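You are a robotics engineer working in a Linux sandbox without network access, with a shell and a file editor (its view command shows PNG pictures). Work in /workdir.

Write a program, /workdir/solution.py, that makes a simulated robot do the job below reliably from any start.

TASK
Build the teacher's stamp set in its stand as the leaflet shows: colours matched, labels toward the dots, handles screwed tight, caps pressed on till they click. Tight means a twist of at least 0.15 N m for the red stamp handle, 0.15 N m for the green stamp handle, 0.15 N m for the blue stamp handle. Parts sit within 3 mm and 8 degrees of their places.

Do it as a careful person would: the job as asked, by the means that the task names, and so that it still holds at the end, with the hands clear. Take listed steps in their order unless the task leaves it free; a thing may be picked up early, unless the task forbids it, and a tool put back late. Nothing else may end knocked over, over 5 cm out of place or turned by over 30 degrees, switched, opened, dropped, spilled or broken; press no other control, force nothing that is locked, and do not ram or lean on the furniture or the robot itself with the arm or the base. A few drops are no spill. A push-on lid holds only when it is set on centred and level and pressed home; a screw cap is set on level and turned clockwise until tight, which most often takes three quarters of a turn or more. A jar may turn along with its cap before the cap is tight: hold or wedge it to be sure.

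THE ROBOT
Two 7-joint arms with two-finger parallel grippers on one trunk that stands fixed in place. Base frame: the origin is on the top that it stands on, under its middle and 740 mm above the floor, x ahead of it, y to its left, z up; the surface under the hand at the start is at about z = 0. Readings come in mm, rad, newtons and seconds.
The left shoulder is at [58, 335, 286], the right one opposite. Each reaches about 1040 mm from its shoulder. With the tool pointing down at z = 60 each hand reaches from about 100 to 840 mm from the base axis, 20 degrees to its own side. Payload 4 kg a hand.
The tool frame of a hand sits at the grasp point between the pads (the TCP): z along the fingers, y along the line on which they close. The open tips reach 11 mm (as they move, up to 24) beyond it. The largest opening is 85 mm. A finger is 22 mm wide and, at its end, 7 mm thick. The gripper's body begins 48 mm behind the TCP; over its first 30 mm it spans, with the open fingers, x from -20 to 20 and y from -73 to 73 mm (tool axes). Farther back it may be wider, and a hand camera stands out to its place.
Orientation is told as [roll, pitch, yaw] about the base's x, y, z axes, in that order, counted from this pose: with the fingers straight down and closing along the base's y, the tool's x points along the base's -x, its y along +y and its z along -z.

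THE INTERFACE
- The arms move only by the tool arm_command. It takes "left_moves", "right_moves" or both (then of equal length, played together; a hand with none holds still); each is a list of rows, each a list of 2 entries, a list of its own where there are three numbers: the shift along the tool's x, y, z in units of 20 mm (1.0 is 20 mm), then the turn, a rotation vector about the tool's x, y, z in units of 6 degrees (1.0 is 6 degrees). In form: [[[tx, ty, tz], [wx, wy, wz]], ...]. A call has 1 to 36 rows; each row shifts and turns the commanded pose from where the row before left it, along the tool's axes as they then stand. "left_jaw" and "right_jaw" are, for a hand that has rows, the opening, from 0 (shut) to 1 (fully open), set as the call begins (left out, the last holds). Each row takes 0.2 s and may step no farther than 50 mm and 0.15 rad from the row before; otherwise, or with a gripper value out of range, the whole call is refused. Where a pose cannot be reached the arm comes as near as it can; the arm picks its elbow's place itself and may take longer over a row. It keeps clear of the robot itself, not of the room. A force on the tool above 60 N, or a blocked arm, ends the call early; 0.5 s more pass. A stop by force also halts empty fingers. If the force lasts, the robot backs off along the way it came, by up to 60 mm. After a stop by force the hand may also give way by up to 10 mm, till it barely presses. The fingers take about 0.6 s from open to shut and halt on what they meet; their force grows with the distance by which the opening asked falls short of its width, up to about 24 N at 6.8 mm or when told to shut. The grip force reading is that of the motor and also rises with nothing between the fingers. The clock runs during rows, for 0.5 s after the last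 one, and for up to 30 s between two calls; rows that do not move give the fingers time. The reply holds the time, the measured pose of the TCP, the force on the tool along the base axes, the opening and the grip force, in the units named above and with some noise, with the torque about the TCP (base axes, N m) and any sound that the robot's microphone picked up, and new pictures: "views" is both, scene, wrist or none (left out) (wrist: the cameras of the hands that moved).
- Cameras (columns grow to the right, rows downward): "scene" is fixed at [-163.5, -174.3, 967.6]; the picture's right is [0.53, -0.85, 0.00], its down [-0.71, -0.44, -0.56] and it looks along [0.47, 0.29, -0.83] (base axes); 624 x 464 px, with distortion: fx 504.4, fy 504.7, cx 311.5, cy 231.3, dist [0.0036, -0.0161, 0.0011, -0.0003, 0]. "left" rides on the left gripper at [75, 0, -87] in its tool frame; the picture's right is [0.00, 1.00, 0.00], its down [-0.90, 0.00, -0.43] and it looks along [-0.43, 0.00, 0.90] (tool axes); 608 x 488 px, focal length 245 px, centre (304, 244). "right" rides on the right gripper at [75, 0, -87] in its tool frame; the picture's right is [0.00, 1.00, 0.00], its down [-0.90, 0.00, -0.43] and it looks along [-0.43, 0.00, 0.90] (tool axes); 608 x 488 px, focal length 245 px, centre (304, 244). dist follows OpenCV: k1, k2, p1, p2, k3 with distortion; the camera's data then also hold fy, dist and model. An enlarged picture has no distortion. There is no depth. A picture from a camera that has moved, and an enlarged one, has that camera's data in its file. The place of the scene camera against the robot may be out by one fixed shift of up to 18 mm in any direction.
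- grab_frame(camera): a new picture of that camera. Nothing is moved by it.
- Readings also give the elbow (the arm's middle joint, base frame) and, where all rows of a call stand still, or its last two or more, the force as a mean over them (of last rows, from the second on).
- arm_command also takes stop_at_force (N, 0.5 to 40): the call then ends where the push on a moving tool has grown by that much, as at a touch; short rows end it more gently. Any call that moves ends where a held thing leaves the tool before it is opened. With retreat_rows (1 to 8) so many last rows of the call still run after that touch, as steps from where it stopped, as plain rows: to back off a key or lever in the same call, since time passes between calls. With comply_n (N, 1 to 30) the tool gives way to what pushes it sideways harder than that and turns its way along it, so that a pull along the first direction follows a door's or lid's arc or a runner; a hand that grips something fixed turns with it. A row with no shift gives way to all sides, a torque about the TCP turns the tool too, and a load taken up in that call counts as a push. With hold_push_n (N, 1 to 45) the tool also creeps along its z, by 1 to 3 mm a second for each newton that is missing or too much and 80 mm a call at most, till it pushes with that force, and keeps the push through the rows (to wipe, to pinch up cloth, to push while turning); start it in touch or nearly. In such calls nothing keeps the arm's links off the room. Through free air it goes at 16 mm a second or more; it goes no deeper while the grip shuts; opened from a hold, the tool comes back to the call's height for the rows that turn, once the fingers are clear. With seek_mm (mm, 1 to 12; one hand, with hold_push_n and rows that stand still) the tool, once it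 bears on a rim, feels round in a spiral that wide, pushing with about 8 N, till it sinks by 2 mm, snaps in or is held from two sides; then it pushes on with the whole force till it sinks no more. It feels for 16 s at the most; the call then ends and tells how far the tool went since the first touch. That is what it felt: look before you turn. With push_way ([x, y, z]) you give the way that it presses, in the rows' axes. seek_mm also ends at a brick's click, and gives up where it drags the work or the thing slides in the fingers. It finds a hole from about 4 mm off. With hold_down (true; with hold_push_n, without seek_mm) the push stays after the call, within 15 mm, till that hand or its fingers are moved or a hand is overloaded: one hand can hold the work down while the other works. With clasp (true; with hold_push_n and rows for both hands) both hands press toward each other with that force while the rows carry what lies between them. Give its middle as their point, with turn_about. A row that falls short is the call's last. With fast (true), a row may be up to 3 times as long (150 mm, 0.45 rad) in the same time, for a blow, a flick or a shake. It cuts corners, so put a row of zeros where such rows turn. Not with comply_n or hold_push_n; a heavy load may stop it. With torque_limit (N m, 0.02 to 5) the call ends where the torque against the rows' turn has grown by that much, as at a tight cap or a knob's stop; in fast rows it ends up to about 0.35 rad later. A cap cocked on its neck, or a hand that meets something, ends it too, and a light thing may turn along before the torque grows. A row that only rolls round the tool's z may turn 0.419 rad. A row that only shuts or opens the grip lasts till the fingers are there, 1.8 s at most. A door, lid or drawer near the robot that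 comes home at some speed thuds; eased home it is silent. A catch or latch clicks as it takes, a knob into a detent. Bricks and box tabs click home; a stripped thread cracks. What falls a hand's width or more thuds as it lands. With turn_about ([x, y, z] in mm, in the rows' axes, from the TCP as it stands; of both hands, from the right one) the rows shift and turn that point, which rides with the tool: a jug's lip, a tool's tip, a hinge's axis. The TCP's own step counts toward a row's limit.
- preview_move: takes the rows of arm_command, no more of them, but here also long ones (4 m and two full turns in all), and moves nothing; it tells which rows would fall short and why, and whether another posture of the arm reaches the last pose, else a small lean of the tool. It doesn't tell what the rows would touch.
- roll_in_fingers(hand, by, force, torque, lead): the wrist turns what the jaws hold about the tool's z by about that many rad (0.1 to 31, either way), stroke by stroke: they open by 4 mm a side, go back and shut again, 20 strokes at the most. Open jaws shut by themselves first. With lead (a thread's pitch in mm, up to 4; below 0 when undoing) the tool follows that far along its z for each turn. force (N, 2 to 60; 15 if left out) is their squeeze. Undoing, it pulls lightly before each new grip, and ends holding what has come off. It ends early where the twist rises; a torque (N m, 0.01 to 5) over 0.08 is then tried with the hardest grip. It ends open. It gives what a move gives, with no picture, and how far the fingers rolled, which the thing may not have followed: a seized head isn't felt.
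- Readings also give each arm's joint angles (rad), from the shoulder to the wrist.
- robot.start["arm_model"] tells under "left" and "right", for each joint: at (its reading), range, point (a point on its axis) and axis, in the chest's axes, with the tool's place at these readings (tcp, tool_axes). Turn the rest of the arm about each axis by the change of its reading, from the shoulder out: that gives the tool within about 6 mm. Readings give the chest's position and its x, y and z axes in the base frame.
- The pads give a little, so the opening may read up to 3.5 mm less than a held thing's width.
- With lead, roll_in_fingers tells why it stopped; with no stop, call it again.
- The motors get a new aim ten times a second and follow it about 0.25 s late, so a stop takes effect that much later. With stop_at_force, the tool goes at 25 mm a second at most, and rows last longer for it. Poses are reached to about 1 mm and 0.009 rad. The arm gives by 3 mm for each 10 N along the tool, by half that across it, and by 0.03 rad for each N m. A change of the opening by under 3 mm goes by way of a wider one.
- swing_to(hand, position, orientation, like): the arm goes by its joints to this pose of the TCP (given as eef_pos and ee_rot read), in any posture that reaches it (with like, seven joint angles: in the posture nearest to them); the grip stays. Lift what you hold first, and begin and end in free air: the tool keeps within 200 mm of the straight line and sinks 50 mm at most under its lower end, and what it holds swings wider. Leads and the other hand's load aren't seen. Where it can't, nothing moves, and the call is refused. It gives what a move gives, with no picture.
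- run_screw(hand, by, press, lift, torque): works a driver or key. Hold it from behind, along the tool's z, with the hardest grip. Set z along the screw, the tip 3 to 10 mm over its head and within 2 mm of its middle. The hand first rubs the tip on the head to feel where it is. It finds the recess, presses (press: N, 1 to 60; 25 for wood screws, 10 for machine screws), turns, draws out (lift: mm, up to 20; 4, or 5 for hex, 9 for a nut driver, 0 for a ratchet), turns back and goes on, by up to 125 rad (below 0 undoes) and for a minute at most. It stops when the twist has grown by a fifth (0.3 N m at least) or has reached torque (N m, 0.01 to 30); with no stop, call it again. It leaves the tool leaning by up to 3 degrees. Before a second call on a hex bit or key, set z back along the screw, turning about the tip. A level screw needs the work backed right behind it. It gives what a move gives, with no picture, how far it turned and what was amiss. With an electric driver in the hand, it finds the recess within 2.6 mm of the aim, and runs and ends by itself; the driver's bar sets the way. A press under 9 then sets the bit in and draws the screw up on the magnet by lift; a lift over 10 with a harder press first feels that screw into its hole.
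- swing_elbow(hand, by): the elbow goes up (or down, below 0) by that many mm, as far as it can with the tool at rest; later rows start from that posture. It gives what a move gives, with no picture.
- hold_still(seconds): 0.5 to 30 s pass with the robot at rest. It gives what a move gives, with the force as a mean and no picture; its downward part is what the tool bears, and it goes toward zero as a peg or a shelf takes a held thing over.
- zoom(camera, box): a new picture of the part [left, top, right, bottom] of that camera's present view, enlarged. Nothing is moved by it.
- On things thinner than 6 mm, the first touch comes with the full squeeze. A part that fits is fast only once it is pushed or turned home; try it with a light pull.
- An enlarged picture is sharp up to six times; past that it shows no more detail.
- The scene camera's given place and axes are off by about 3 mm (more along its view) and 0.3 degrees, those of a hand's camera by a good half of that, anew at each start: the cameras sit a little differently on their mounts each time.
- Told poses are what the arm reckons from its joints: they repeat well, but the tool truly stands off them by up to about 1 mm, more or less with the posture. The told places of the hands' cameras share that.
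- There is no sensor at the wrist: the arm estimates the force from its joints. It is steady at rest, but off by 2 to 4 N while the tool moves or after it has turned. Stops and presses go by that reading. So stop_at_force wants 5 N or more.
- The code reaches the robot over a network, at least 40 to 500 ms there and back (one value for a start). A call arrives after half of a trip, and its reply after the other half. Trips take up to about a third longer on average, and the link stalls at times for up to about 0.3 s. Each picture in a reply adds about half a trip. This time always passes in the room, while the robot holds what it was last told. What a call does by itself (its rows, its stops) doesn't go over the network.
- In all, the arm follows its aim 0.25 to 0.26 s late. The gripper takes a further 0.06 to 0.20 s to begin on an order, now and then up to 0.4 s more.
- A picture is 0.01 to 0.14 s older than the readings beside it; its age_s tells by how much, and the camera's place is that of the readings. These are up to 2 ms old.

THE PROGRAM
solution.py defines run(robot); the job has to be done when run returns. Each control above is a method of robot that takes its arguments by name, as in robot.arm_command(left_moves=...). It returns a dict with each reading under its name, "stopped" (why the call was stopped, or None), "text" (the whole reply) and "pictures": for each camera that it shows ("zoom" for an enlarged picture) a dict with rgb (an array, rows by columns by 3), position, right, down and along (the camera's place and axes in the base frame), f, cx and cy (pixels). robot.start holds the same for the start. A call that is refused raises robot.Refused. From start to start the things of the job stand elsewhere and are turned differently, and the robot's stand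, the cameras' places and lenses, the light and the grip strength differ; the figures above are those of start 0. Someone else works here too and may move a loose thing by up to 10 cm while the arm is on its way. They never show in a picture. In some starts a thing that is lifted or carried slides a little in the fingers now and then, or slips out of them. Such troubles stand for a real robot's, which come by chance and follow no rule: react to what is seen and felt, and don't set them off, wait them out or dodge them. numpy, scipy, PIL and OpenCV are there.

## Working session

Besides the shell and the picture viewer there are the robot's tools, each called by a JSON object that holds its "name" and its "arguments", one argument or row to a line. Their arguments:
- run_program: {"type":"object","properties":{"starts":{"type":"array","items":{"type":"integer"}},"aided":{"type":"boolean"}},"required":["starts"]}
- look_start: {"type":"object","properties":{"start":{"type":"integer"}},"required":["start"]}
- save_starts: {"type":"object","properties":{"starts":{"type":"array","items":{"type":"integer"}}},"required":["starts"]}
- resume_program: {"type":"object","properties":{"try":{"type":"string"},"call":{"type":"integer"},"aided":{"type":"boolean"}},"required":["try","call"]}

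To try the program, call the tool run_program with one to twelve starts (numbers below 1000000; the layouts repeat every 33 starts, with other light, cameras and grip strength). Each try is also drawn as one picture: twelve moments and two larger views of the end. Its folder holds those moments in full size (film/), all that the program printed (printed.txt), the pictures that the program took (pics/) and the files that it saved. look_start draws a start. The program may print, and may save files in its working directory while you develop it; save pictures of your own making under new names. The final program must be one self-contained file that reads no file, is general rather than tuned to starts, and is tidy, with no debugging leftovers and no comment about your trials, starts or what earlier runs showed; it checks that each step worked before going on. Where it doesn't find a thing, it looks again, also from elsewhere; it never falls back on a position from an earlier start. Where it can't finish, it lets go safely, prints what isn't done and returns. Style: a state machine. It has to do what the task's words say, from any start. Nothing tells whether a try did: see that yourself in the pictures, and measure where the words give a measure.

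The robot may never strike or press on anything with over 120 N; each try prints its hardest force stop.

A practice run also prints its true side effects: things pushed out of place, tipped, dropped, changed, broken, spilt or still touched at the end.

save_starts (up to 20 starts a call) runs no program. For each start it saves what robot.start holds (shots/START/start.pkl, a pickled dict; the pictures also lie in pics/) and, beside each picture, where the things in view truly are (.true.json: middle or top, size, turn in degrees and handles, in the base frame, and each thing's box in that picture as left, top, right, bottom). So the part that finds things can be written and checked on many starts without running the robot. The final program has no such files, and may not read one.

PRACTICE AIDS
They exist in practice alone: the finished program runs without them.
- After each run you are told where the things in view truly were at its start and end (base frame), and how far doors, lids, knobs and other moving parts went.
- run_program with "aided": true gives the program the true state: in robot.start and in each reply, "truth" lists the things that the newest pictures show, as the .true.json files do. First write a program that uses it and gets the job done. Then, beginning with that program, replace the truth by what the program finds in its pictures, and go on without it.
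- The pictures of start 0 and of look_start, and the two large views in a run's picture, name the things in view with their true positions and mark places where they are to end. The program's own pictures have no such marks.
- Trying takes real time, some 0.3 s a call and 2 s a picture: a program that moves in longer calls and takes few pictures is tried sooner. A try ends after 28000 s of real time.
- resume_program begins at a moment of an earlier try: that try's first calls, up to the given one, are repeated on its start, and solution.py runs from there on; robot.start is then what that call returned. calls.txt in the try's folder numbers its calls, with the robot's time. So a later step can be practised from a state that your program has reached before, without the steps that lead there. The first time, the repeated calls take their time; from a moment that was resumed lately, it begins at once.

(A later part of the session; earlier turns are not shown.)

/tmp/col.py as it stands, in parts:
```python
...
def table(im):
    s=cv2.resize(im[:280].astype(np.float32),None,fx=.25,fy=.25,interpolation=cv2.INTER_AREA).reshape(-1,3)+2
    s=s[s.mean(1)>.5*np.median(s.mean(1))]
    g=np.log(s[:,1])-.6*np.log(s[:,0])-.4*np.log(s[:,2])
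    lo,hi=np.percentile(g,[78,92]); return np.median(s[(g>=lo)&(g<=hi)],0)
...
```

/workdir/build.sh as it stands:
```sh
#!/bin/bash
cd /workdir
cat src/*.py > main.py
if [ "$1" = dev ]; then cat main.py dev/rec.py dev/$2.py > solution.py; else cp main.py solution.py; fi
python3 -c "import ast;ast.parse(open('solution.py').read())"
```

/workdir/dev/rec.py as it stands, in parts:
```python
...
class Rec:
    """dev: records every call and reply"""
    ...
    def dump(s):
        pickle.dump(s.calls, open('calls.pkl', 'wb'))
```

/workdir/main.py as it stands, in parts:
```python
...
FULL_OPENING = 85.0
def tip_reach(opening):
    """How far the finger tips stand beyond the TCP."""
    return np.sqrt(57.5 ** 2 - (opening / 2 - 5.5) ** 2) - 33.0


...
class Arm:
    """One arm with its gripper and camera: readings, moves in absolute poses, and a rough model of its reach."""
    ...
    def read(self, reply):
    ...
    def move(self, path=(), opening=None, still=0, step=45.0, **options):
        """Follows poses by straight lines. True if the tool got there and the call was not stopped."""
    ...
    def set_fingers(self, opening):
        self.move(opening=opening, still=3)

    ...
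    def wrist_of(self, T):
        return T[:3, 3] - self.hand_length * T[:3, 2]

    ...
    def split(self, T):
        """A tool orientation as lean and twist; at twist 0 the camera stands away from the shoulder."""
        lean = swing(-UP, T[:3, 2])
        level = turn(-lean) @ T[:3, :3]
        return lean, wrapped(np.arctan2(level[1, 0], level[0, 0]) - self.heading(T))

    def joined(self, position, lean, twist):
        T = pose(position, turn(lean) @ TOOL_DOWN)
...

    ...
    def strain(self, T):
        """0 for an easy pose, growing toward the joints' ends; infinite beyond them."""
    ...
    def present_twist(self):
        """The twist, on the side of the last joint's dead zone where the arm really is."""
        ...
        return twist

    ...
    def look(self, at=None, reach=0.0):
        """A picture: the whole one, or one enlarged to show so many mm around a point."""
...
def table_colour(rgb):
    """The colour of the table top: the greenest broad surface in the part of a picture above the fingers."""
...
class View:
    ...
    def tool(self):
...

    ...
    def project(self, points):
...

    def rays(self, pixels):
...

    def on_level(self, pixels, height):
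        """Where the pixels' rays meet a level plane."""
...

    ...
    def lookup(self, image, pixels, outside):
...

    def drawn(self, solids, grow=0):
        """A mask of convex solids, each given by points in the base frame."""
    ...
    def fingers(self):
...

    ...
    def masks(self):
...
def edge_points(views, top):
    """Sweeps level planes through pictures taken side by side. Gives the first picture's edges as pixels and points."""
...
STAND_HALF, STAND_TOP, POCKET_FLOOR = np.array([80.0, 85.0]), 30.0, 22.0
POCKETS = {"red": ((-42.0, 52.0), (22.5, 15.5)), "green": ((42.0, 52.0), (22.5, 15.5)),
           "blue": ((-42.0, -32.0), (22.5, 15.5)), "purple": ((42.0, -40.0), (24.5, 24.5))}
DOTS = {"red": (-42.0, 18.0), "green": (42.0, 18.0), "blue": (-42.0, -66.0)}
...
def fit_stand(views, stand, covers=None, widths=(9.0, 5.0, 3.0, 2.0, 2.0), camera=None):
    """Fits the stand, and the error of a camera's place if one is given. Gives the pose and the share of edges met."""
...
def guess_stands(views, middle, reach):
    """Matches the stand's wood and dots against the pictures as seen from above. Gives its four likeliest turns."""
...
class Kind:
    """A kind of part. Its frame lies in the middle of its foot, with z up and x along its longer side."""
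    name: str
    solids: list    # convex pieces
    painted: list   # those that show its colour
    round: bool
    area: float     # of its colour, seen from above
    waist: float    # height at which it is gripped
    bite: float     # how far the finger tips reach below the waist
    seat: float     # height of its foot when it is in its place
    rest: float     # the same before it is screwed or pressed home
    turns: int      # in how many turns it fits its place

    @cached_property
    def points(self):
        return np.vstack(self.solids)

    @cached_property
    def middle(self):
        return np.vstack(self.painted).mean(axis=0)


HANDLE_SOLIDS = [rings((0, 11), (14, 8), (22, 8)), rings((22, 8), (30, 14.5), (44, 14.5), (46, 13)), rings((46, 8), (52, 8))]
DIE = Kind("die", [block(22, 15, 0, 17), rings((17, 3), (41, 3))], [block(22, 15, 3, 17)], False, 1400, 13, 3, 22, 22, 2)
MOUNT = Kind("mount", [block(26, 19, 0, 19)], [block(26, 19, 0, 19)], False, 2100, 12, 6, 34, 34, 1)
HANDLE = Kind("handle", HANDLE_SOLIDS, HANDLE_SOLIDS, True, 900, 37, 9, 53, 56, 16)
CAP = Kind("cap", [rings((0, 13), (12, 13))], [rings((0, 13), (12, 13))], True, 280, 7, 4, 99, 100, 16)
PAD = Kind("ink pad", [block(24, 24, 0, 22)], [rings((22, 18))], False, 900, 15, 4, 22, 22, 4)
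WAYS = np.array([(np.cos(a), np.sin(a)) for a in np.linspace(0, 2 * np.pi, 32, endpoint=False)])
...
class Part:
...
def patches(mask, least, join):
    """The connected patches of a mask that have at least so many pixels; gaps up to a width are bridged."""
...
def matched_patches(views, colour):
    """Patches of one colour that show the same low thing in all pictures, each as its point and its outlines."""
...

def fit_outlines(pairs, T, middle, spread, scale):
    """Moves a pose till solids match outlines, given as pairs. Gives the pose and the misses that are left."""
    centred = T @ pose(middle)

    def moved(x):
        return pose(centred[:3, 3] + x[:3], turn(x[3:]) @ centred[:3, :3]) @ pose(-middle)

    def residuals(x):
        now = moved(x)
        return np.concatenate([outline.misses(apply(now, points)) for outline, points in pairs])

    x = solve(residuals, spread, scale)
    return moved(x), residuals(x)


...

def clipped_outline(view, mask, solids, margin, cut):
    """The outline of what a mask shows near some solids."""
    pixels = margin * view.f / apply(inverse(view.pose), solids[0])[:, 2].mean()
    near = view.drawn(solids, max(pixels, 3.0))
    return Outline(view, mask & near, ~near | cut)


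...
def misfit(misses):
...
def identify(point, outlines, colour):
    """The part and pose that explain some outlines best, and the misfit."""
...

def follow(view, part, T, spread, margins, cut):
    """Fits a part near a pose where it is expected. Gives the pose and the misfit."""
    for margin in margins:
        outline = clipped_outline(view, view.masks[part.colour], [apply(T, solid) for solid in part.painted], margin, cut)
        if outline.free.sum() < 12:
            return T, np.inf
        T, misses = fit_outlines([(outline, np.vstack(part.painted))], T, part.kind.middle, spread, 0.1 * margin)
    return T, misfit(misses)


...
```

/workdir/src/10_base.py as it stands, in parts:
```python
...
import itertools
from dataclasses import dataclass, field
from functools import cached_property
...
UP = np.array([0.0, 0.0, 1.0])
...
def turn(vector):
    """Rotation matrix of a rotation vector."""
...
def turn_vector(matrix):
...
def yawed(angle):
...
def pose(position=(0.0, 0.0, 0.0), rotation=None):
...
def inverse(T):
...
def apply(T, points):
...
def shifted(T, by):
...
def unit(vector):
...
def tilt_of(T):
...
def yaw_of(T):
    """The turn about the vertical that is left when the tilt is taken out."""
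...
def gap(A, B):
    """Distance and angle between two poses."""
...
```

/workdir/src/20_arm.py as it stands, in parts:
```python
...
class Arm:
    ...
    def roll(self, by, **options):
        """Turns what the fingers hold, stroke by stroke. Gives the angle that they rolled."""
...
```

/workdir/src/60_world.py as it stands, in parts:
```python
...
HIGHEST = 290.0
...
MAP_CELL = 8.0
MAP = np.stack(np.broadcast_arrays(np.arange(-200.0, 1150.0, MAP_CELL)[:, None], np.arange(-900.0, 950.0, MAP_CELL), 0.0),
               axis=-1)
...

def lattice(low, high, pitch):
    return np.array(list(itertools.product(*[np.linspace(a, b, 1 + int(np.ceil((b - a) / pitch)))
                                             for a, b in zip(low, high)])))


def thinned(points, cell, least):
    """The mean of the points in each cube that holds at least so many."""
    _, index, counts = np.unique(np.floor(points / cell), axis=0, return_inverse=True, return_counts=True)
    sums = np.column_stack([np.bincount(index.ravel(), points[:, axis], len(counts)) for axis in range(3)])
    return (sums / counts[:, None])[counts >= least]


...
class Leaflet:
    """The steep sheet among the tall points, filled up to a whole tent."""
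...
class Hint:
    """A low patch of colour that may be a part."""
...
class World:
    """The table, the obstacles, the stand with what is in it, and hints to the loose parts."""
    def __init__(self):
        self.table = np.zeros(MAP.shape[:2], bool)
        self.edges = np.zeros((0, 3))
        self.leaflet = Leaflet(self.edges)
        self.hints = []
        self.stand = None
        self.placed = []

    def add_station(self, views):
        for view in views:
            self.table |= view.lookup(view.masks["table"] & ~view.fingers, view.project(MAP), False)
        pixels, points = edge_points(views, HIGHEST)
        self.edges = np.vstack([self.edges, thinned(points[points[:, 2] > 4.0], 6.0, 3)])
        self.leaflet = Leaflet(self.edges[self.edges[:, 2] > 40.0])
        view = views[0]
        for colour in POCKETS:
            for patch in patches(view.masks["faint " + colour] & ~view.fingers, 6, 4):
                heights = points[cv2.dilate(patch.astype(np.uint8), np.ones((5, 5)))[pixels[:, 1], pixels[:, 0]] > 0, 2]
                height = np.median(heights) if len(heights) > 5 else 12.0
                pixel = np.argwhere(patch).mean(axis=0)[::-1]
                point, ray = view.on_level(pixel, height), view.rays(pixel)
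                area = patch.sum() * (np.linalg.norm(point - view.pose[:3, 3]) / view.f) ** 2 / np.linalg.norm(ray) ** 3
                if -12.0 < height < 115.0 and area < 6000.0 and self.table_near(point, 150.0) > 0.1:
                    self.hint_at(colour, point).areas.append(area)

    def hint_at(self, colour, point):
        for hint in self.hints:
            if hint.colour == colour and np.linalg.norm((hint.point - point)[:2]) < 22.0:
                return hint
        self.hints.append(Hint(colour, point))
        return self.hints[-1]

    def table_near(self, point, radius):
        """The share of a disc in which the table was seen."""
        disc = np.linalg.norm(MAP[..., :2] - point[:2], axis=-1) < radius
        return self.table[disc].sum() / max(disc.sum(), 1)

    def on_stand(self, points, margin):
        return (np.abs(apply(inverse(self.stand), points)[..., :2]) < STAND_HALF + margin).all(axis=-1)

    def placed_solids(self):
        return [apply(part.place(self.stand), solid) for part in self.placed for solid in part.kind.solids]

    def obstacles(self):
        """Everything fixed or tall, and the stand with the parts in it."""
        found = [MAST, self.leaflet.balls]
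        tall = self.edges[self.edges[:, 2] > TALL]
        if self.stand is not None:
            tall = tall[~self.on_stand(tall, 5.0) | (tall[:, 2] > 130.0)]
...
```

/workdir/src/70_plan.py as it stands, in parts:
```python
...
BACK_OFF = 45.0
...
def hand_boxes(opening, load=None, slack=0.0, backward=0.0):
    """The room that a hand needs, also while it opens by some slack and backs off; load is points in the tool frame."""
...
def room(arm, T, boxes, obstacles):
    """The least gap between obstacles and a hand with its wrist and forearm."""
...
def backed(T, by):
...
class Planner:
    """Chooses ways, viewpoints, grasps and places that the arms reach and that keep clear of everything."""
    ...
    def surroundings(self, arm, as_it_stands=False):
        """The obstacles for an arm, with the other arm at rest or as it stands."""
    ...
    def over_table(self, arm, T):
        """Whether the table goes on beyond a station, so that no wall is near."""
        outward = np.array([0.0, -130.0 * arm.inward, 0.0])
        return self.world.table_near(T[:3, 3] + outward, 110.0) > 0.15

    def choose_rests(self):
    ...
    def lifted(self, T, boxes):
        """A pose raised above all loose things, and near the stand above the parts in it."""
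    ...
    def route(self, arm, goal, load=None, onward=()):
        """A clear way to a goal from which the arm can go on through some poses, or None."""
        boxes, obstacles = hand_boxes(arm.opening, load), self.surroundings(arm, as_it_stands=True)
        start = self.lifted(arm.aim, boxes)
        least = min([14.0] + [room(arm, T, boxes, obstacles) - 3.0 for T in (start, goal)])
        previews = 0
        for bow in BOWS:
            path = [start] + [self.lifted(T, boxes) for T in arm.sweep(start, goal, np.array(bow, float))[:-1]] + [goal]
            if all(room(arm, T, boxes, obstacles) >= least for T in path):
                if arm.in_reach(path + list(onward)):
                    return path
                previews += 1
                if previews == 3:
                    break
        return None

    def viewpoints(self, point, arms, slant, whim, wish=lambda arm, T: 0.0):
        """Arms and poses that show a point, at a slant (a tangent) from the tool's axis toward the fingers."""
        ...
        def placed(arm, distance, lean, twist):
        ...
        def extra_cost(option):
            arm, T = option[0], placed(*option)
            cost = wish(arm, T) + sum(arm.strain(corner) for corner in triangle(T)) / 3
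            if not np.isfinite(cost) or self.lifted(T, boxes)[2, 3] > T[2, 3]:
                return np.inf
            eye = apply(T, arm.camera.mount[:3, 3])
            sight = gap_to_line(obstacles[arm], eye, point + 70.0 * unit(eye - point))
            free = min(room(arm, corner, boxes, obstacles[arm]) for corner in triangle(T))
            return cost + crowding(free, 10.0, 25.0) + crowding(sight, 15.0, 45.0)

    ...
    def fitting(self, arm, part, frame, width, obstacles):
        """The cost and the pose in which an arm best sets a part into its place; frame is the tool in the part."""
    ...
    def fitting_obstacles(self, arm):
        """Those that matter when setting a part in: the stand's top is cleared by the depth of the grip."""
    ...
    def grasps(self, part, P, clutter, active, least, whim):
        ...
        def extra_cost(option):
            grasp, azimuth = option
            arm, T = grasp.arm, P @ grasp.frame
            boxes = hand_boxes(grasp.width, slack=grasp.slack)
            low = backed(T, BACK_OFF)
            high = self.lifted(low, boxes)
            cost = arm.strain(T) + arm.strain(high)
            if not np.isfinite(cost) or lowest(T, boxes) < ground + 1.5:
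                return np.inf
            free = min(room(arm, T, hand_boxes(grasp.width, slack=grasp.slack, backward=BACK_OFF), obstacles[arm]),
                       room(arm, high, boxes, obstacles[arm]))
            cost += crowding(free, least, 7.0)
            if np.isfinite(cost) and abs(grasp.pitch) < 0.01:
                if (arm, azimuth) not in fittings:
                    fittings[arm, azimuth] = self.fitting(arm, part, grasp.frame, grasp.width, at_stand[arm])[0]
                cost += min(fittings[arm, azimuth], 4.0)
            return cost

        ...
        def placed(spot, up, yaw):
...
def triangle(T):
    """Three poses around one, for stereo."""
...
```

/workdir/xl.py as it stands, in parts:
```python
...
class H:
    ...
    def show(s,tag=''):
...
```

```bash
cd /workdir && python3 - <<'EOF'
s=open('/workdir/src/55_parts.py').read()
s=s.replace('''def fit_outlines(pairs, T, middle, spread, scale):
    """Moves a pose till solids match outlines, given as pairs. Gives the pose and the misses that are left."""
    centred = T @ pose(middle)

    def moved(x):
        return pose(centred[:3, 3] + x[:3], turn(x[3:]) @ centred[:3, :3]) @ pose(-middle)
''','''def fit_outlines(pairs, T, middle, spread, scale, axes=np.eye(3)):
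    """Moves a pose along and about some axes till points match outlines. Gives the pose and the misses left."""
    centred = T @ pose(middle)

    def moved(x):
        return pose(centred[:3, 3] + axes @ x[:3], turn(axes @ x[3:]) @ centred[:3, :3]) @ pose(-middle)
''')
a=s.index('def follow(')
s=s[:a]+'''def follow(view, part, T, spread, margins):
    """Fits a part between the fingers or below them, free by a spread in the tool's axes. Gives the pose and the misfit."""
    for margin in margins:
        outline = clipped_outline(view, view.masks[part.colour], [apply(T, solid) for solid in part.painted], margin)
        if outline.free.sum() < 14:
            return T, np.inf
        T, misses = fit_outlines([(outline, np.vstack(part.painted))], T, part.kind.middle, spread, 0.08 * margin,
                                 view.tool[:3, :3])
    return T, misfit(misses)


def label_side(view, part, T):
    """Which long side of a mount bears the white label: -1 or 1 along its y, or 0 if the picture doesn't tell."""
    eye = apply(inverse(T), view.pose[:3, 3])
    side = np.sign(eye[1])
    if unit(eye - [0.0, 19.0 * side, 9.5])[1] * side < 0.2:
        return 0
    pixels = view.project(apply(T, lattice((-14.0, 19.0 * side, 6.0), (14.0, 19.0 * side, 13.0), 0.7)))
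    ends = view.project(apply(T, [(x, 19.0 * side, z) for x in (-24.0, 24.0) for z in (6.0, 9.5, 13.0)]))
    if view.lookup(view.masks[part.colour], ends, False).mean() < 0.45:
        return 0
    painted = view.lookup(view.masks[part.colour], pixels, False).mean()
    return side if painted < 0.45 else -side if painted > 0.85 else 0
'''
s=s.replace("def clipped_outline(view, mask, solids, margin, cut):","def clipped_outline(view, mask, solids, margin, cut=False):")
open('/workdir/src/55_parts.py','w').write(s)

s=open('/workdir/src/60_world.py').read()
lat=s[s.index('def lattice'):s.index('def thinned')]
s=s.replace(lat,'')
open('/workdir/src/10_base.py','a').write('\n\n'+lat.rstrip()+'\n')
s=s.replace('''        self.table = np.zeros(MAP.shape[:2], bool)
        self.edges = np.zeros((0, 3))
        self.leaflet = Leaflet(self.edges)
        self.hints = []
        self.stand = None
        self.placed = []
''','''        self.stand = None
        self.placed = []
        self.edges = np.zeros((0, 3))
        self.leaflet = Leaflet(self.edges)
        self.seen = np.zeros(MAP.shape[:2], bool)
        self.table = np.zeros(MAP.shape[:2], bool)
        self.inland = np.zeros(MAP.shape[:2])
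        self.hints = []
''')
a=s.index('    def add_station'); b=s.index('    def on_stand')
s=s[:a]+'''    def add_station(self, views):
        """Takes in three whole pictures from one station."""
        for view in views:
            self.seen |= ~view.lookup(view.fingers, view.project(MAP), True)
            self.table |= view.lookup(view.masks["table"] & ~view.fingers, view.project(MAP), False)
        self.measure_table()
        pixels, points = edge_points(views, HIGHEST)
        self.edges = np.vstack([self.edges, thinned(points[points[:, 2] > 4.0], 6.0, 3)])
        self.leaflet = Leaflet(self.edges[self.edges[:, 2] > 40.0])
        self.add_hints(views[0], pixels, points[:, 2])

    def measure_table(self):
        """Works out how far each spot lies inside the table's rim."""
        pieces = patches(ndimage.binary_opening(self.table, iterations=2), 1, 2)
        top = np.zeros(self.table.shape, np.uint8)
        if pieces:
            cv2.fillConvexPoly(top, cv2.convexHull(np.argwhere(max(pieces, key=np.sum))[:, ::-1].astype(np.int32)), 1)
        self.inland = MAP_CELL * (ndimage.distance_transform_edt(top) - ndimage.distance_transform_edt(1 - top))

    def inside_rim(self, point):
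        cell = np.clip(np.round((point[:2] - MAP[0, 0, :2]) / MAP_CELL).astype(int), 0, np.array(MAP.shape[:2]) - 1)
        return self.inland[tuple(cell)]

    def is_table(self, point, radius):
        """Whether most of a disc was seen to be table."""
        disc = np.linalg.norm(MAP[..., :2] - point[:2], axis=-1) < radius
        return self.table[disc].sum() > max(0.6 * self.seen[disc].sum(), 0.2 * disc.sum())

    def add_hints(self, view, pixels=np.zeros((0, 2), int), heights=np.zeros(0)):
        """Notes the coloured patches of a picture; the heights of some pixels may be known."""
        for colour in POCKETS:
            for patch in patches(view.masks["faint " + colour] & ~view.fingers, 6, 4):
                known = heights[cv2.dilate(patch.astype(np.uint8), np.ones((5, 5)))[pixels[:, 1], pixels[:, 0]] > 0]
                height = np.median(known) if len(known) > 5 else 12.0
                pixel = np.argwhere(patch).mean(axis=0)[::-1]
                point, ray = view.on_level(pixel, height), view.rays(pixel)
                area = patch.sum() * (np.linalg.norm(point - view.pose[:3, 3]) / view.f) ** 2 / np.linalg.norm(ray) ** 3
                if -12.0 < height < 115.0 and 20.0 < area < 6000.0:
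                    self.hint_at(colour, point).areas.append(area)

    def hint_at(self, colour, point):
        for hint in self.hints:
            if hint.colour == colour and np.linalg.norm((hint.point - point)[:2]) < 22.0:
                return hint
        self.hints.append(Hint(colour, point))
        return self.hints[-1]

    def may_be_loose(self, colour, point):
        """False for a patch that is a drawing on the leaflet, a dot, a part in its place, or off the table."""
        spots = [(*DOTS[colour], STAND_TOP)] if colour in DOTS else []
        spots += [(*POCKETS[colour][0], part.kind.seat + part.kind.middle[2]) for part in self.placed if part.colour == colour]
        local = apply(inverse(self.stand), point)
        return (all(np.linalg.norm(local - spot) > 12.0 for spot in spots)
                and not self.leaflet.covers(point) and self.inside_rim(point) > -30.0)

    def best_hint(self, part):
        """The hint at which a part is likeliest to be, or None."""
        def doubt(hint):
            if hint.kind:
                return 1.2 * hint.visits + (-1.0 if hint.kind is part.kind else 4.0)
            size = abs(np.log(max(hint.areas) / part.kind.area)) if hint.areas else 0.8
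            return 1.2 * hint.visits + size + 0.8 / max(len(hint.areas), 1)

        hints = [hint for hint in self.hints if hint.colour == part.colour and doubt(hint) < 3.9
                 and (hint.kind or self.may_be_loose(hint.colour, hint.point))]
        return min(hints, key=doubt, default=None)

'''+s[b:]
open('/workdir/src/60_world.py','w').write(s)

s=open('/workdir/src/70_plan.py').read()
s=s.replace('''        outward = np.array([0.0, -130.0 * arm.inward, 0.0])
        return self.world.table_near(T[:3, 3] + outward, 110.0) > 0.15
''','''        outward = (T[1, 3] - arm.shoulder[1]) * arm.inward < 0.0
        return self.world.is_table(T[:3, 3] + ([0.0, -140.0 * arm.inward, 0.0] if outward else [140.0, 0.0, 0.0]), 90.0)

    def overhang(self, arm, T):
        """The cost of reaching out over the table's rim, where a wall may be."""
        inside = self.world.inside_rim
        return max(0.0, 60.0 - inside(arm.wrist_of(T)), 20.0 - inside(apply(T, arm.camera.mount[:3, 3]))) / 30.0
''')
s=s.replace("cost = wish(arm, T) + sum(","cost = wish(arm, T) + self.overhang(arm, T) + sum(")
s=s.replace("cost = arm.strain(T) + arm.strain(high)\n","cost = arm.strain(T) + arm.strain(high) + self.overhang(arm, T)\n")
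s=s.replace("boxes, obstacles = hand_boxes(arm.opening, load), self.surroundings(arm, as_it_stands=True)","boxes = hand_boxes(FULL_OPENING if load is None else arm.opening, load)\n        obstacles = self.surroundings(arm, as_it_stands=True)")
open('/workdir/src/70_plan.py','w').write(s)
EOF
cat > src/80_job.py <<'EOF'


# ----------------------------------------------------------------------------------------------------- the job

STEPS = [Part(colour, kind) for kind in (DIE, MOUNT, HANDLE, CAP) for colour in ("blue", "green", "red")]
STEPS.append(Part("purple", PAD))
STATIONS = [(10, 380.0), (55, 380.0)]
FAR_STATIONS = [(-35, 380.0), (10, 590.0)]
SURVEY_HEIGHT = 345.0
TOUCH = 7.0
TIGHT = 0.3
MOST_SURVEYS = 4
MOST_ATTEMPTS = 14


class Job:
    """The state machine. Each state is a method that gives the next state, or None at the end."""

    def __init__(self, robot):
        self.arms = [Arm(robot, "right"), Arm(robot, "left")]
        self.world = World()
        self.planner = Planner(self.world, self.arms)
        self.arm = None      # the arm at work
        self.part = None     # the part at hand
        self.lying = None    # its pose where it was found
        self.clutter = None  # points of the things around it
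        self.grip = None     # its pose in the tool frame while it is held
        self.tries = Counter()

    def run(self):
        state = self.survey
        while state:
            state = state()

    # Moves and looks that the states share

    def count(self, what):
        """Counts a try at something for the part at hand. Gives how many went before."""
        self.tries[self.part, what] += 1
        return self.tries[self.part, what] - 1

    def load(self):
        return None if self.grip is None else apply(self.grip, self.part.kind.points)

    def held(self):
        return self.arm.pose @ self.grip

    def travel(self, goal, onward=()):
        path = self.planner.route(self.arm, goal, self.load(), onward)
        return path is not None and self.arm.move(path, opening=FULL_OPENING if self.grip is None else None, still=1)

    def use(self, arm):
        """Sends the other arm to rest before an arm begins."""
        if self.arm not in (None, arm):
            self.travel(self.planner.rests[self.arm])
        self.arm = arm

    def withdraw(self):
        """Back along the fingers and up out of everything."""
        arm = self.arm
        clear = arm.aim if self.grip is None else shifted(arm.aim, 14.0 * UP)
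        low = backed(clear, BACK_OFF)
        return arm.move([clear, low, self.planner.lifted(low, hand_boxes(arm.opening, self.load()))])

    def let_go(self):
        self.arm.set_fingers(min(self.arm.opening + 10.0, FULL_OPENING))
        self.grip = None
        self.withdraw()

    def visit(self, point, slant, whim, wish=None, onward=lambda T: [T]):
        """Goes where an empty hand sees a point. Gives the poses that it can go on through, or None."""
        def cost(arm, T):
            return 0.6 * (arm is not self.arm) + (wish(arm, T) if wish else 0.0)

        for arm, T in itertools.islice(self.planner.viewpoints(point, self.arms, slant, whim, cost), 8):
            self.use(arm)
            if self.travel(onward(T)[0], onward(T)[1:]):
                return onward(T)
        return None

    def stereo(self, poses, at=None, reach=0.0):
        views = [self.arm.look(at, reach)]
        for T in poses[1:]:
            self.arm.move([T], still=1)
            views.append(self.arm.look(at, reach))
        return views

    def covers(self, view):
        """What hides the stand: the parts in it and the one in the hand."""
        held = [] if self.grip is None else [apply(view.tool, 1.1 * self.load())]
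        return self.world.placed_solids() + held

    def track_stand(self, views, reach=170.0):
        """Measures the stand anew, and seeks it within a reach if it was moved. False if it isn't found."""
        world = self.world
        before = world.stand
        if before is not None:
            world.stand, quality = fit_stand(views, before, self.covers)
            if quality > 0.6 and gap(before, world.stand)[0] < 12.0:
                return True
        results = []
        for world.stand in guess_stands(views, (400.0, 0.0) if before is None else before[:2, 3], reach):
            results.append(fit_stand(views, world.stand, self.covers, (9.0, 6.0, 4.0, 3.0)))
        stand, quality = max(results, key=lambda result: result[1])
        world.stand = stand if quality > 0.52 else before
        return quality > 0.52

    def measure_grip(self):
        """Measures how the part lies between the fingers. False if the picture doesn't show it clearly."""
        view = self.arm.look(apply(self.held(), self.part.kind.middle), 44.0)
        T, doubt = follow(view, self.part, view.tool @ self.grip, [6.0, 0.4, 6.0, 0.01, 0.2, 0.01], (14.0, 6.0, 3.0))
        if doubt < 0.9:
            self.grip = inverse(view.tool) @ T
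        return doubt < 0.9

    def lost(self):
        """Whether the part has left the fingers; if so, it is to be sought below them."""
        arm = self.arm
        arm.move(still=1)
        if arm.opening > np.ptp(self.load()[:, 1]) - 7.0:
            return False
        self.world.hints.append(Hint(self.part.colour, arm.pose[:3, 3] * [1, 1, 0] + 12.0 * UP, kind=self.part.kind))
        self.grip = None
        self.withdraw()
        return True

    # States

    def survey(self):
        """Looks over the whole table for the stand, the obstacles and the parts."""
        world, planner = self.world, self.planner
        before = self.tries["survey"]
        self.tries["survey"] += 1
        if before == MOST_SURVEYS:
            return self.finish
        world.hints = []
        if not before:
            for arm in self.arms:
                arm.move([shifted(arm.aim, UP * max(0.0, SURVEY_HEIGHT - arm.aim[2, 3]))])
                planner.rests[arm] = arm.station(np.radians(10), 380.0, SURVEY_HEIGHT, -np.pi / 2)
            for self.arm in self.arms:
                self.travel(planner.rests[self.arm])
        views, twist = [], (-np.pi / 2, np.pi / 2, 0.0, -0.8)[before]
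        for arm in self.arms[::-1]:
            for bearing, radius in STATIONS + FAR_STATIONS:
                T = arm.station(np.radians(bearing), radius, SURVEY_HEIGHT, twist)
                if (bearing, radius) in STATIONS or planner.over_table(arm, T):
                    self.use(arm)
                    if self.travel(triangle(T)[0], triangle(T)[1:]):
                        station = self.stereo(triangle(T))
                        arm.camera.tables += [table_colour(view.rgb) for view in station]
                        world.add_station(station)
                        views.append(station[0])
        planner.choose_rests()
        for self.arm in self.arms:
            self.travel(planner.rests[self.arm])
        if not views or not self.track_stand(views, 560.0):
            return self.survey
        return self.find if self.part else self.calibrate

    def calibrate(self):
        """Rolls each hand above the stand, to learn where its camera truly sits."""
        world = self.world
        for arm in self.arms:
            self.use(arm)
            views = []
            for twist, height in ((-2.0, 230.0), (-0.7, 170.0), (0.7, 230.0), (2.0, 170.0))[::-int(arm.inward) * -1]:
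                poses = [arm.joined(world.stand[:3, 3] + (height + more) * UP, np.zeros(3), twist) for more in (0, 60, 120)]
                obstacles = self.planner.surroundings(arm)
                clear = [T for T in poses
                         if np.isfinite(arm.strain(T)) and room(arm, T, hand_boxes(FULL_OPENING), obstacles) > 15.0]
                if clear and self.travel(clear[0]):
                    views.append(arm.look())
            if len(views) >= 3 and self.track_stand(views):
                stand, quality = fit_stand(views, world.stand, widths=(5.0, 3.0, 2.0, 1.5), camera=arm.camera)
                if quality > 0.6:
                    world.stand = stand
                else:
                    arm.camera.fix = np.eye(4)
        return self.next_part

    def next_part(self):
        left = [part for part in STEPS if part not in self.world.placed]
        self.part = left[0] if left else None
        return self.find if left else self.finish

    def find(self):
        """Looks closely at the likeliest place of the part, and measures it and what lies around it."""
        world, part = self.world, self.part
        hint = world.best_hint(part)
        if hint is None:
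            return self.survey
        hint.visits += 1
        place = part.place(world.stand)[:3, 3]

        def handiness(arm, _):
            strains = [arm.strain(arm.joined(point + 30.0 * UP, np.zeros(3), 0.0)) for point in (hint.point, place)]
            return min(strains[0], 2.0) + 0.5 * min(strains[1], 2.0) + np.linalg.norm(hint.point - arm.shoulder) / 400.0

        poses = self.visit(hint.point, 0.1, 1.5 * (hint.visits - 1), handiness, triangle)
        if poses is None:
            return self.find
        views = self.stereo(poses, hint.point, 100.0)
        sightings = []
        for point, outlines in matched_patches(views, part.colour):
            if world.may_be_loose(part.colour, point):
                seen = world.hint_at(part.colour, point)
                if np.mean([outline.free for outline in outlines]) > 0.7:
                    found, T, doubt = identify(point, outlines, part.colour)
                    if doubt < 1.0:
                        seen.kind, seen.point = found.kind, apply(T, found.kind.middle)
                        sightings += [(doubt, T, seen)] if found == part else []
        if not sightings:
            hint.kind = None if hint.kind is part.kind else hint.kind
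            world.add_hints(self.arm.look())
            return self.find
        _, self.lying, seen = min(sightings, key=lambda sighting: sighting[0])
        seen.visits = 0
        self.lying = settled(part.kind, self.lying)
        pixels, points = edge_points(views, 135.0)
        own = views[0].drawn([apply(self.lying, solid) for solid in part.kind.solids], 7)
        self.clutter = thinned(points[~own[pixels[:, 1], pixels[:, 0]] & (points[:, 2] > 2.5)], 3.0, 6)
        if self.count("pick") == MOST_ATTEMPTS:
            return self.finish
        return self.read_label if part.kind is MOUNT and tilt_of(self.lying) < 0.8 else self.pick

    def look_at_label(self, T, whim):
        """Looks at a long side of the mount at a pose. Gives the side of its label, or 0."""
        middle = apply(T, MOUNT.middle)

        def frontal(arm, tool):
            return 12.0 * max(0.0, 0.4 - abs(unit(apply(tool, arm.camera.mount[:3, 3]) - middle) @ T[:3, 1]))

        if not self.visit(middle, 0.5, whim, frontal):
            return 0
        view = self.arm.look(middle, 45.0)
        T, doubt = follow(view, self.part, T, [2.0, 2.0, 2.0, 0.02, 0.02, 0.02], (6.0, 3.0))
        return label_side(view, self.part, T) if doubt < 1.2 else 0

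    def read_label(self):
        """Turns the mount's frame so that the label is on its -y side, as it must be in the stand's."""
        side = self.look_at_label(self.lying, 1.5 * self.count("label"))
        if side > 0:
            self.lying = self.lying @ pose(rotation=yawed(np.pi))
        return self.pick if side else self.find

    def pick(self):
        """Takes the part up."""
        part, planner = self.part, self.planner
        failed = self.tries[part, "failed pick"]
        grasps = planner.grasps(part, self.lying, self.clutter, self.arm, 0.5 - 1.0 * min(failed, 4), 0.8 * failed)
        for grasp in itertools.islice(grasps, 16):
            self.use(grasp.arm)
            T = self.lying @ grasp.frame
            high = planner.lifted(backed(T, BACK_OFF), hand_boxes(grasp.width))
            if self.travel(high, [backed(T, BACK_OFF), T]):
                break
        else:
            self.count("failed pick")
            return self.find
        arm = self.arm
        view = arm.look(apply(self.lying, part.kind.middle), 50.0)
        now, doubt = follow(view, part, self.lying, [3.0, 3.0, 1.0, 0.01, 0.01, 0.02], (9.0, 4.0))
        if doubt > 1.3 or gap(now, self.lying)[0] > 6.0:
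            self.count("failed pick")
            return self.find
        T = shifted(T, (apply(now, part.kind.middle) - apply(self.lying, part.kind.middle)) * [1, 1, 0])
        arm.move([backed(T, BACK_OFF)], opening=grasp.width + grasp.slack, still=2)
        arm.move([T], stop_at_force=TOUCH)
        if gap(arm.pose, T)[0] < 3.5:
            arm.set_fingers(0.0)
            if -4.5 < arm.opening - grasp.width < 2.5:
                self.world.hints.remove(self.world.hint_at(part.colour, apply(self.lying, part.kind.middle)))
                self.grip = inverse(grasp.frame)
                self.withdraw()
                return self.check_grip
            arm.set_fingers(grasp.width + grasp.slack)
        self.withdraw()
        self.count("failed pick")
        return self.find

    def sits_straight(self):
        """Whether the part is so held that upright fingers can set it in."""
        return self.grip[2, 2] < -np.cos(0.14) and abs(apply(self.grip, self.part.kind.waist * UP)[0]) < 9.0

    def check_grip(self):
        if self.lost():
            return self.find
        self.measure_grip()
        return self.carry if self.sits_straight() else self.set_down

    def set_down(self):
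        """Puts the held part on the bare table, to take it again in a better way."""
        arm, part = self.arm, self.part
        for spot in itertools.islice(self.planner.spots(arm, part, self.grip), 0, 120, 5):
            T = spot @ inverse(self.grip)
            high = self.planner.lifted(T, hand_boxes(arm.opening, self.load()))
            arrived = self.travel(high, [T, backed(T, BACK_OFF)])
            if self.lost():
                return self.find
            if arrived:
                break
        else:
            return self.finish
        self.measure_grip()
        T = spot @ inverse(self.grip)
        arm.move([shifted(T, 30.0 * UP)])
        arm.move([shifted(T, 5.0 * UP)], stop_at_force=TOUCH) and arm.move([shifted(T, -4.0 * UP)], step=2.0, stop_at_force=TOUCH)
        self.world.hints.append(Hint(part.colour, apply(self.held(), part.kind.middle), kind=part.kind))
        self.let_go()
        return self.find

    def carry(self):
        """Brings the part above its place, and measures the stand and the grip there."""
        arm, part, world, planner = self.arm, self.part, self.world, self.planner
        before = self.count("carry")
        if before % 4 == 3:
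            return self.set_down
        _, goal = planner.fitting(arm, part, inverse(self.grip), arm.opening, planner.fitting_obstacles(arm))
        if goal is None:
            return self.set_down
        T, local, stand = goal @ inverse(self.grip), inverse(world.stand) @ goal, world.stand
        arrived = False
        for aside, rise in ((-35.0, 95.0), (0.0, 95.0), (25.0, 130.0), (0.0, 170.0))[before % 4:]:
            hover = planner.lifted(shifted(T @ pose([aside, 0.0, 0.0]), rise * UP), hand_boxes(arm.opening, self.load()))
            clear = room(arm, hover, hand_boxes(arm.opening, self.load()), planner.surroundings(arm)) > 10.0
            arrived = clear and self.travel(hover, [shifted(T, rise * UP), T])
            if self.lost():
                return self.find
            if arrived:
                break
        if not arrived:
            return self.set_down
        if not self.track_stand([arm.look()]) or gap(stand, world.stand)[0] > 10.0 or not self.measure_grip():
            return self.carry
        self.goal = world.stand @ local
        return self.set_in if self.sits_straight() else self.set_down

    def set_in(self):
        """Lowers the part into its place, feeling for the way in if it bears on a rim."""
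        arm, kind = self.arm, self.part.kind
        T = self.goal @ inverse(self.grip)
        arm.heard = []
        over = shifted(T, UP * (kind.entry + 5.0 - kind.seat))
        arm.move([pose([*T[:2, 3], arm.aim[2, 3]], T[:3, :3]), shifted(over, 20.0 * UP)])
        if self.lost():
            return self.find
        arm.move([over], stop_at_force=TOUCH)
        for _ in range(3):
            arm.move([shifted(arm.aim, UP * (kind.rest - 3.0 - self.held()[2, 3]))], step=3.0, stop_at_force=TOUCH)
            height = self.held()[2, 3]
            if height < kind.rest + 2.5 or height > kind.entry + 3.0:
                break
            arm.move(still=5, hold_push_n=9.0, seek_mm=3.0)
            if not kind.rest + 2.5 < self.held()[2, 3] < height - 2.0:
                break
        if self.lost():
            return self.find
        if self.held()[2, 3] > kind.rest + 2.5:
            self.withdraw()
            return self.carry
        return self.screw if kind is HANDLE else self.press if kind is CAP else self.release

    def screw(self):
        """Turns the handle down its stud until it is tight."""
        arm = self.arm
        foot = self.held()[:3, 3]
        arm.set_fingers(arm.opening + 10.0)
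        self.grip = None
        height = HANDLE.rest + HANDLE.waist - HANDLE.bite + tip_reach(29.0)
        arm.move([arm.joined([*foot[:2], height], np.zeros(3), arm.present_twist())], still=1)
        rolled = 0.0
        while rolled < 40.0:
            rolled += arm.roll(24.0, force=20.0, torque=TIGHT, lead=1.0)
            if arm.stopped:
                break
        self.withdraw()
        return self.verify

    def press(self):
        """Pushes the cap on until it clicks."""
        arm = self.arm
        for push in (16.0, 24.0):
            if not arm.heard:
                arm.move(still=6, hold_push_n=push)
        return self.release

    def release(self):
        self.let_go()
        return self.verify

    def verify(self):
        """Checks in a picture that the part is in its place."""
        self.world.placed.append(self.part)
        return self.next_part

    def finish(self):
        """Takes the hands clear and tells what isn't done."""
        if self.grip is not None:
            self.let_go()
        self.travel(self.planner.rests[self.arm])
        left = [str(part) for part in STEPS if part not in self.world.placed]
        print("Not done: " + ", ".join(left) if left else "The stamp set is built.")
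        return None


def run(robot):
    Job(robot).run()
EOF
python3 - <<'EOF'
s=open('/workdir/src/55_parts.py').read()
s=s.replace('''    rest: float     # the same before it is screwed or pressed home
''','''    rest: float     # the same before it is screwed or pressed home
    entry: float    # the same where it first meets what it goes into or onto
''')
s=s.replace("13, 3, 22, 22, 2)","13, 3, 22, 22, 30, 2)").replace("12, 6, 34, 34, 1)","12, 6, 34, 34, 63, 1)").replace("53, 56, 16)","53, 56, 63, 16)").replace("99, 100, 16)","99, 100, 105, 16)").replace("15, 4, 22, 22, 4)","15, 4, 22, 22, 30, 4)")
s=s.replace('''def follow(''','''def settled(kind, T):
    """A fitted pose, made level if it nearly is."""
    if tilt_of(T) > (0.17 if kind.round else 0.07):
        return T
    level = yawed(yaw_of(T))
    return pose(apply(T, kind.middle) - level @ kind.middle, level)


def follow(''')
open('/workdir/src/55_parts.py','w').write(s)
s=open('/workdir/src/10_base.py').read()
s=s.replace("from dataclasses","from collections import Counter\nfrom dataclasses")
open('/workdir/src/10_base.py','w').write(s)
EOF
cat > dev/log.py <<'EOF'


import traceback
CFG = dict(max_parts=13, only=None)
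exec(open('/workdir/dev/cfg.py').read()) if False else None


def _f(T):
    return f"({T[0,3]:.1f},{T[1,3]:.1f},{T[2,3]:.1f} yaw {np.degrees(yaw_of(T)):.1f} tilt {np.degrees(tilt_of(T)):.1f})"


def _instrument(job, rec):
    g = globals(); out = open('log.txt', 'w', buffering=1); truth = {}
    def now():
        for n, kw, r in rec.calls[::-1]:
            if 'clock' in r: return r['clock']
    def L(*a): print(f"[{len(rec.calls)-1} {now():.0f}s {time.time()-rec.t0:.0f}r]", *a, file=out)
    def tr(part):
        name = 'stamp stand' if part is None else 'small ink pad' if part.kind is PAD else f"{part.colour} picture cap" if part.kind is CAP else f"{part.colour} stamp {part.kind.name}"
        for n, kw, r in rec.calls[::-1][:3]:
            for t in r.get('truth') or []:
                if t['name'] == name: return f"TRUE {t['centre']} yaw {t.get('yaw')} tilt {t.get('tilt')} z {t.get('foot_top_z')}"
        return ''
    def wrap(owner, name, show):
        f = owner[name] if isinstance(owner, dict) else getattr(owner, name)
        def w(*a, **k):
            r = f(*a, **k); s = show(r, *a, **k)
            if s: L('   ', name, s)
            return r
        owner.__setitem__(name, w) if isinstance(owner, dict) else setattr(owner, name, w)
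    def mid(part, T): return np.round(apply(T, [0, 0, part.kind.points[:, 2].max() / 2]), 1)
    wrap(g, 'identify', lambda r, *a, **k: f"{r[0]} {_f(r[1])} mid {mid(r[0], r[1])} doubt {r[2]:.2f} {tr(r[0])}")
    wrap(g, 'follow', lambda r, v, part, T, *a: f"{_f(r[0])} mid {mid(part, r[0])} moved {np.round(v.tool[:3,:3].T @ (mid(part, r[0]) - mid(part, T)), 1)} {np.degrees(gap(T, r[0])[1]):.1f}deg doubt {r[1]:.2f} {tr(part)}")
    wrap(g, 'fit_stand', lambda r, *a, **k: f"{_f(r[0])} q {r[1]:.2f} {tr(None)}" + (f" fix {np.round(k['camera'].fix[:3,3],2)} {np.round(np.degrees(turn_vector(k['camera'].fix[:3,:3])),2)}" if k.get('camera') else ''))
    wrap(g, 'label_side', lambda r, *a: f"{r}")
    wrap(Arm, 'in_reach', lambda r, arm, path: '' if r else f"{arm.side} NO goal {np.round(path[-1][:3,3])} {rec.calls[-1][2]['text'][:260] if rec.calls[-1][0]=='preview_move' else 'refused'}")
    wrap(Planner, 'route', lambda r, p, arm, goal, *a: '' if r else f"{arm.side} NONE to {np.round(goal[:3,3])} lean {np.round(arm.split(goal)[0],2)} twist {arm.split(goal)[1]:.2f}")
    def mv(r, arm, path=(), **k):
        rep = rec.calls[-1][2]
        if r and not any(x in k for x in ('stop_at_force', 'hold_push_n')) and k.get('opening') != 0.0 and 'heard' not in rep['text']: return ''
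        return (f"{arm.side} {({a: b for a, b in k.items() if a not in ('step', 'still')})} at {np.round(arm.pose[:3,3],1)} " + (f"off {np.round(arm.pose[:3,3]-path[-1][:3,3],1)} " if len(path) else '') +
                f"open {arm.opening} F {rep[arm.side+'_contact_force']} " + (f"foot {np.round(job.held()[:3,3],1)} " if job.grip is not None else '') + f"{(arm.stopped or '')[:70]} {[l for l in rep['text'].splitlines() if 'heard' in l] or ''}")
    wrap(Arm, 'move', mv)
    wrap(Arm, 'roll', lambda r, arm, *a, **k: f"{r} {arm.stopped} strokes {rec.calls[-1][2].get('strokes')} at {np.round(arm.pose[:3,3],1)}")
    for name in EXTRA_WRAPS: wrap(g, name, lambda r, *a, **k: str(r)[:200])
    return L


EXTRA_WRAPS = []


def run(robot):
    rec = Rec(robot); job = Job(rec); L = _instrument(job, rec)
    state = job.survey
    try:
        while state:
            L(state.__name__, job.part or '', job.arm.side if job.arm else '')
            state = HOOK(job, state) or state
            state = state()
        L('end')
    except Exception:
        L(traceback.format_exc()); print('CRASH', traceback.format_exc()[-300:])
    rec.dump()


def HOOK(job, state):
    return None
EOF
sed -i '/^CFG = /d;/^exec(open/d' dev/log.py; ./build.sh dev log; python3 -m pyflakes solution.py 2>&1 | head; wc -l main.py
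```

```text
python3.13: No module named pyflakes
1648 main.py
```

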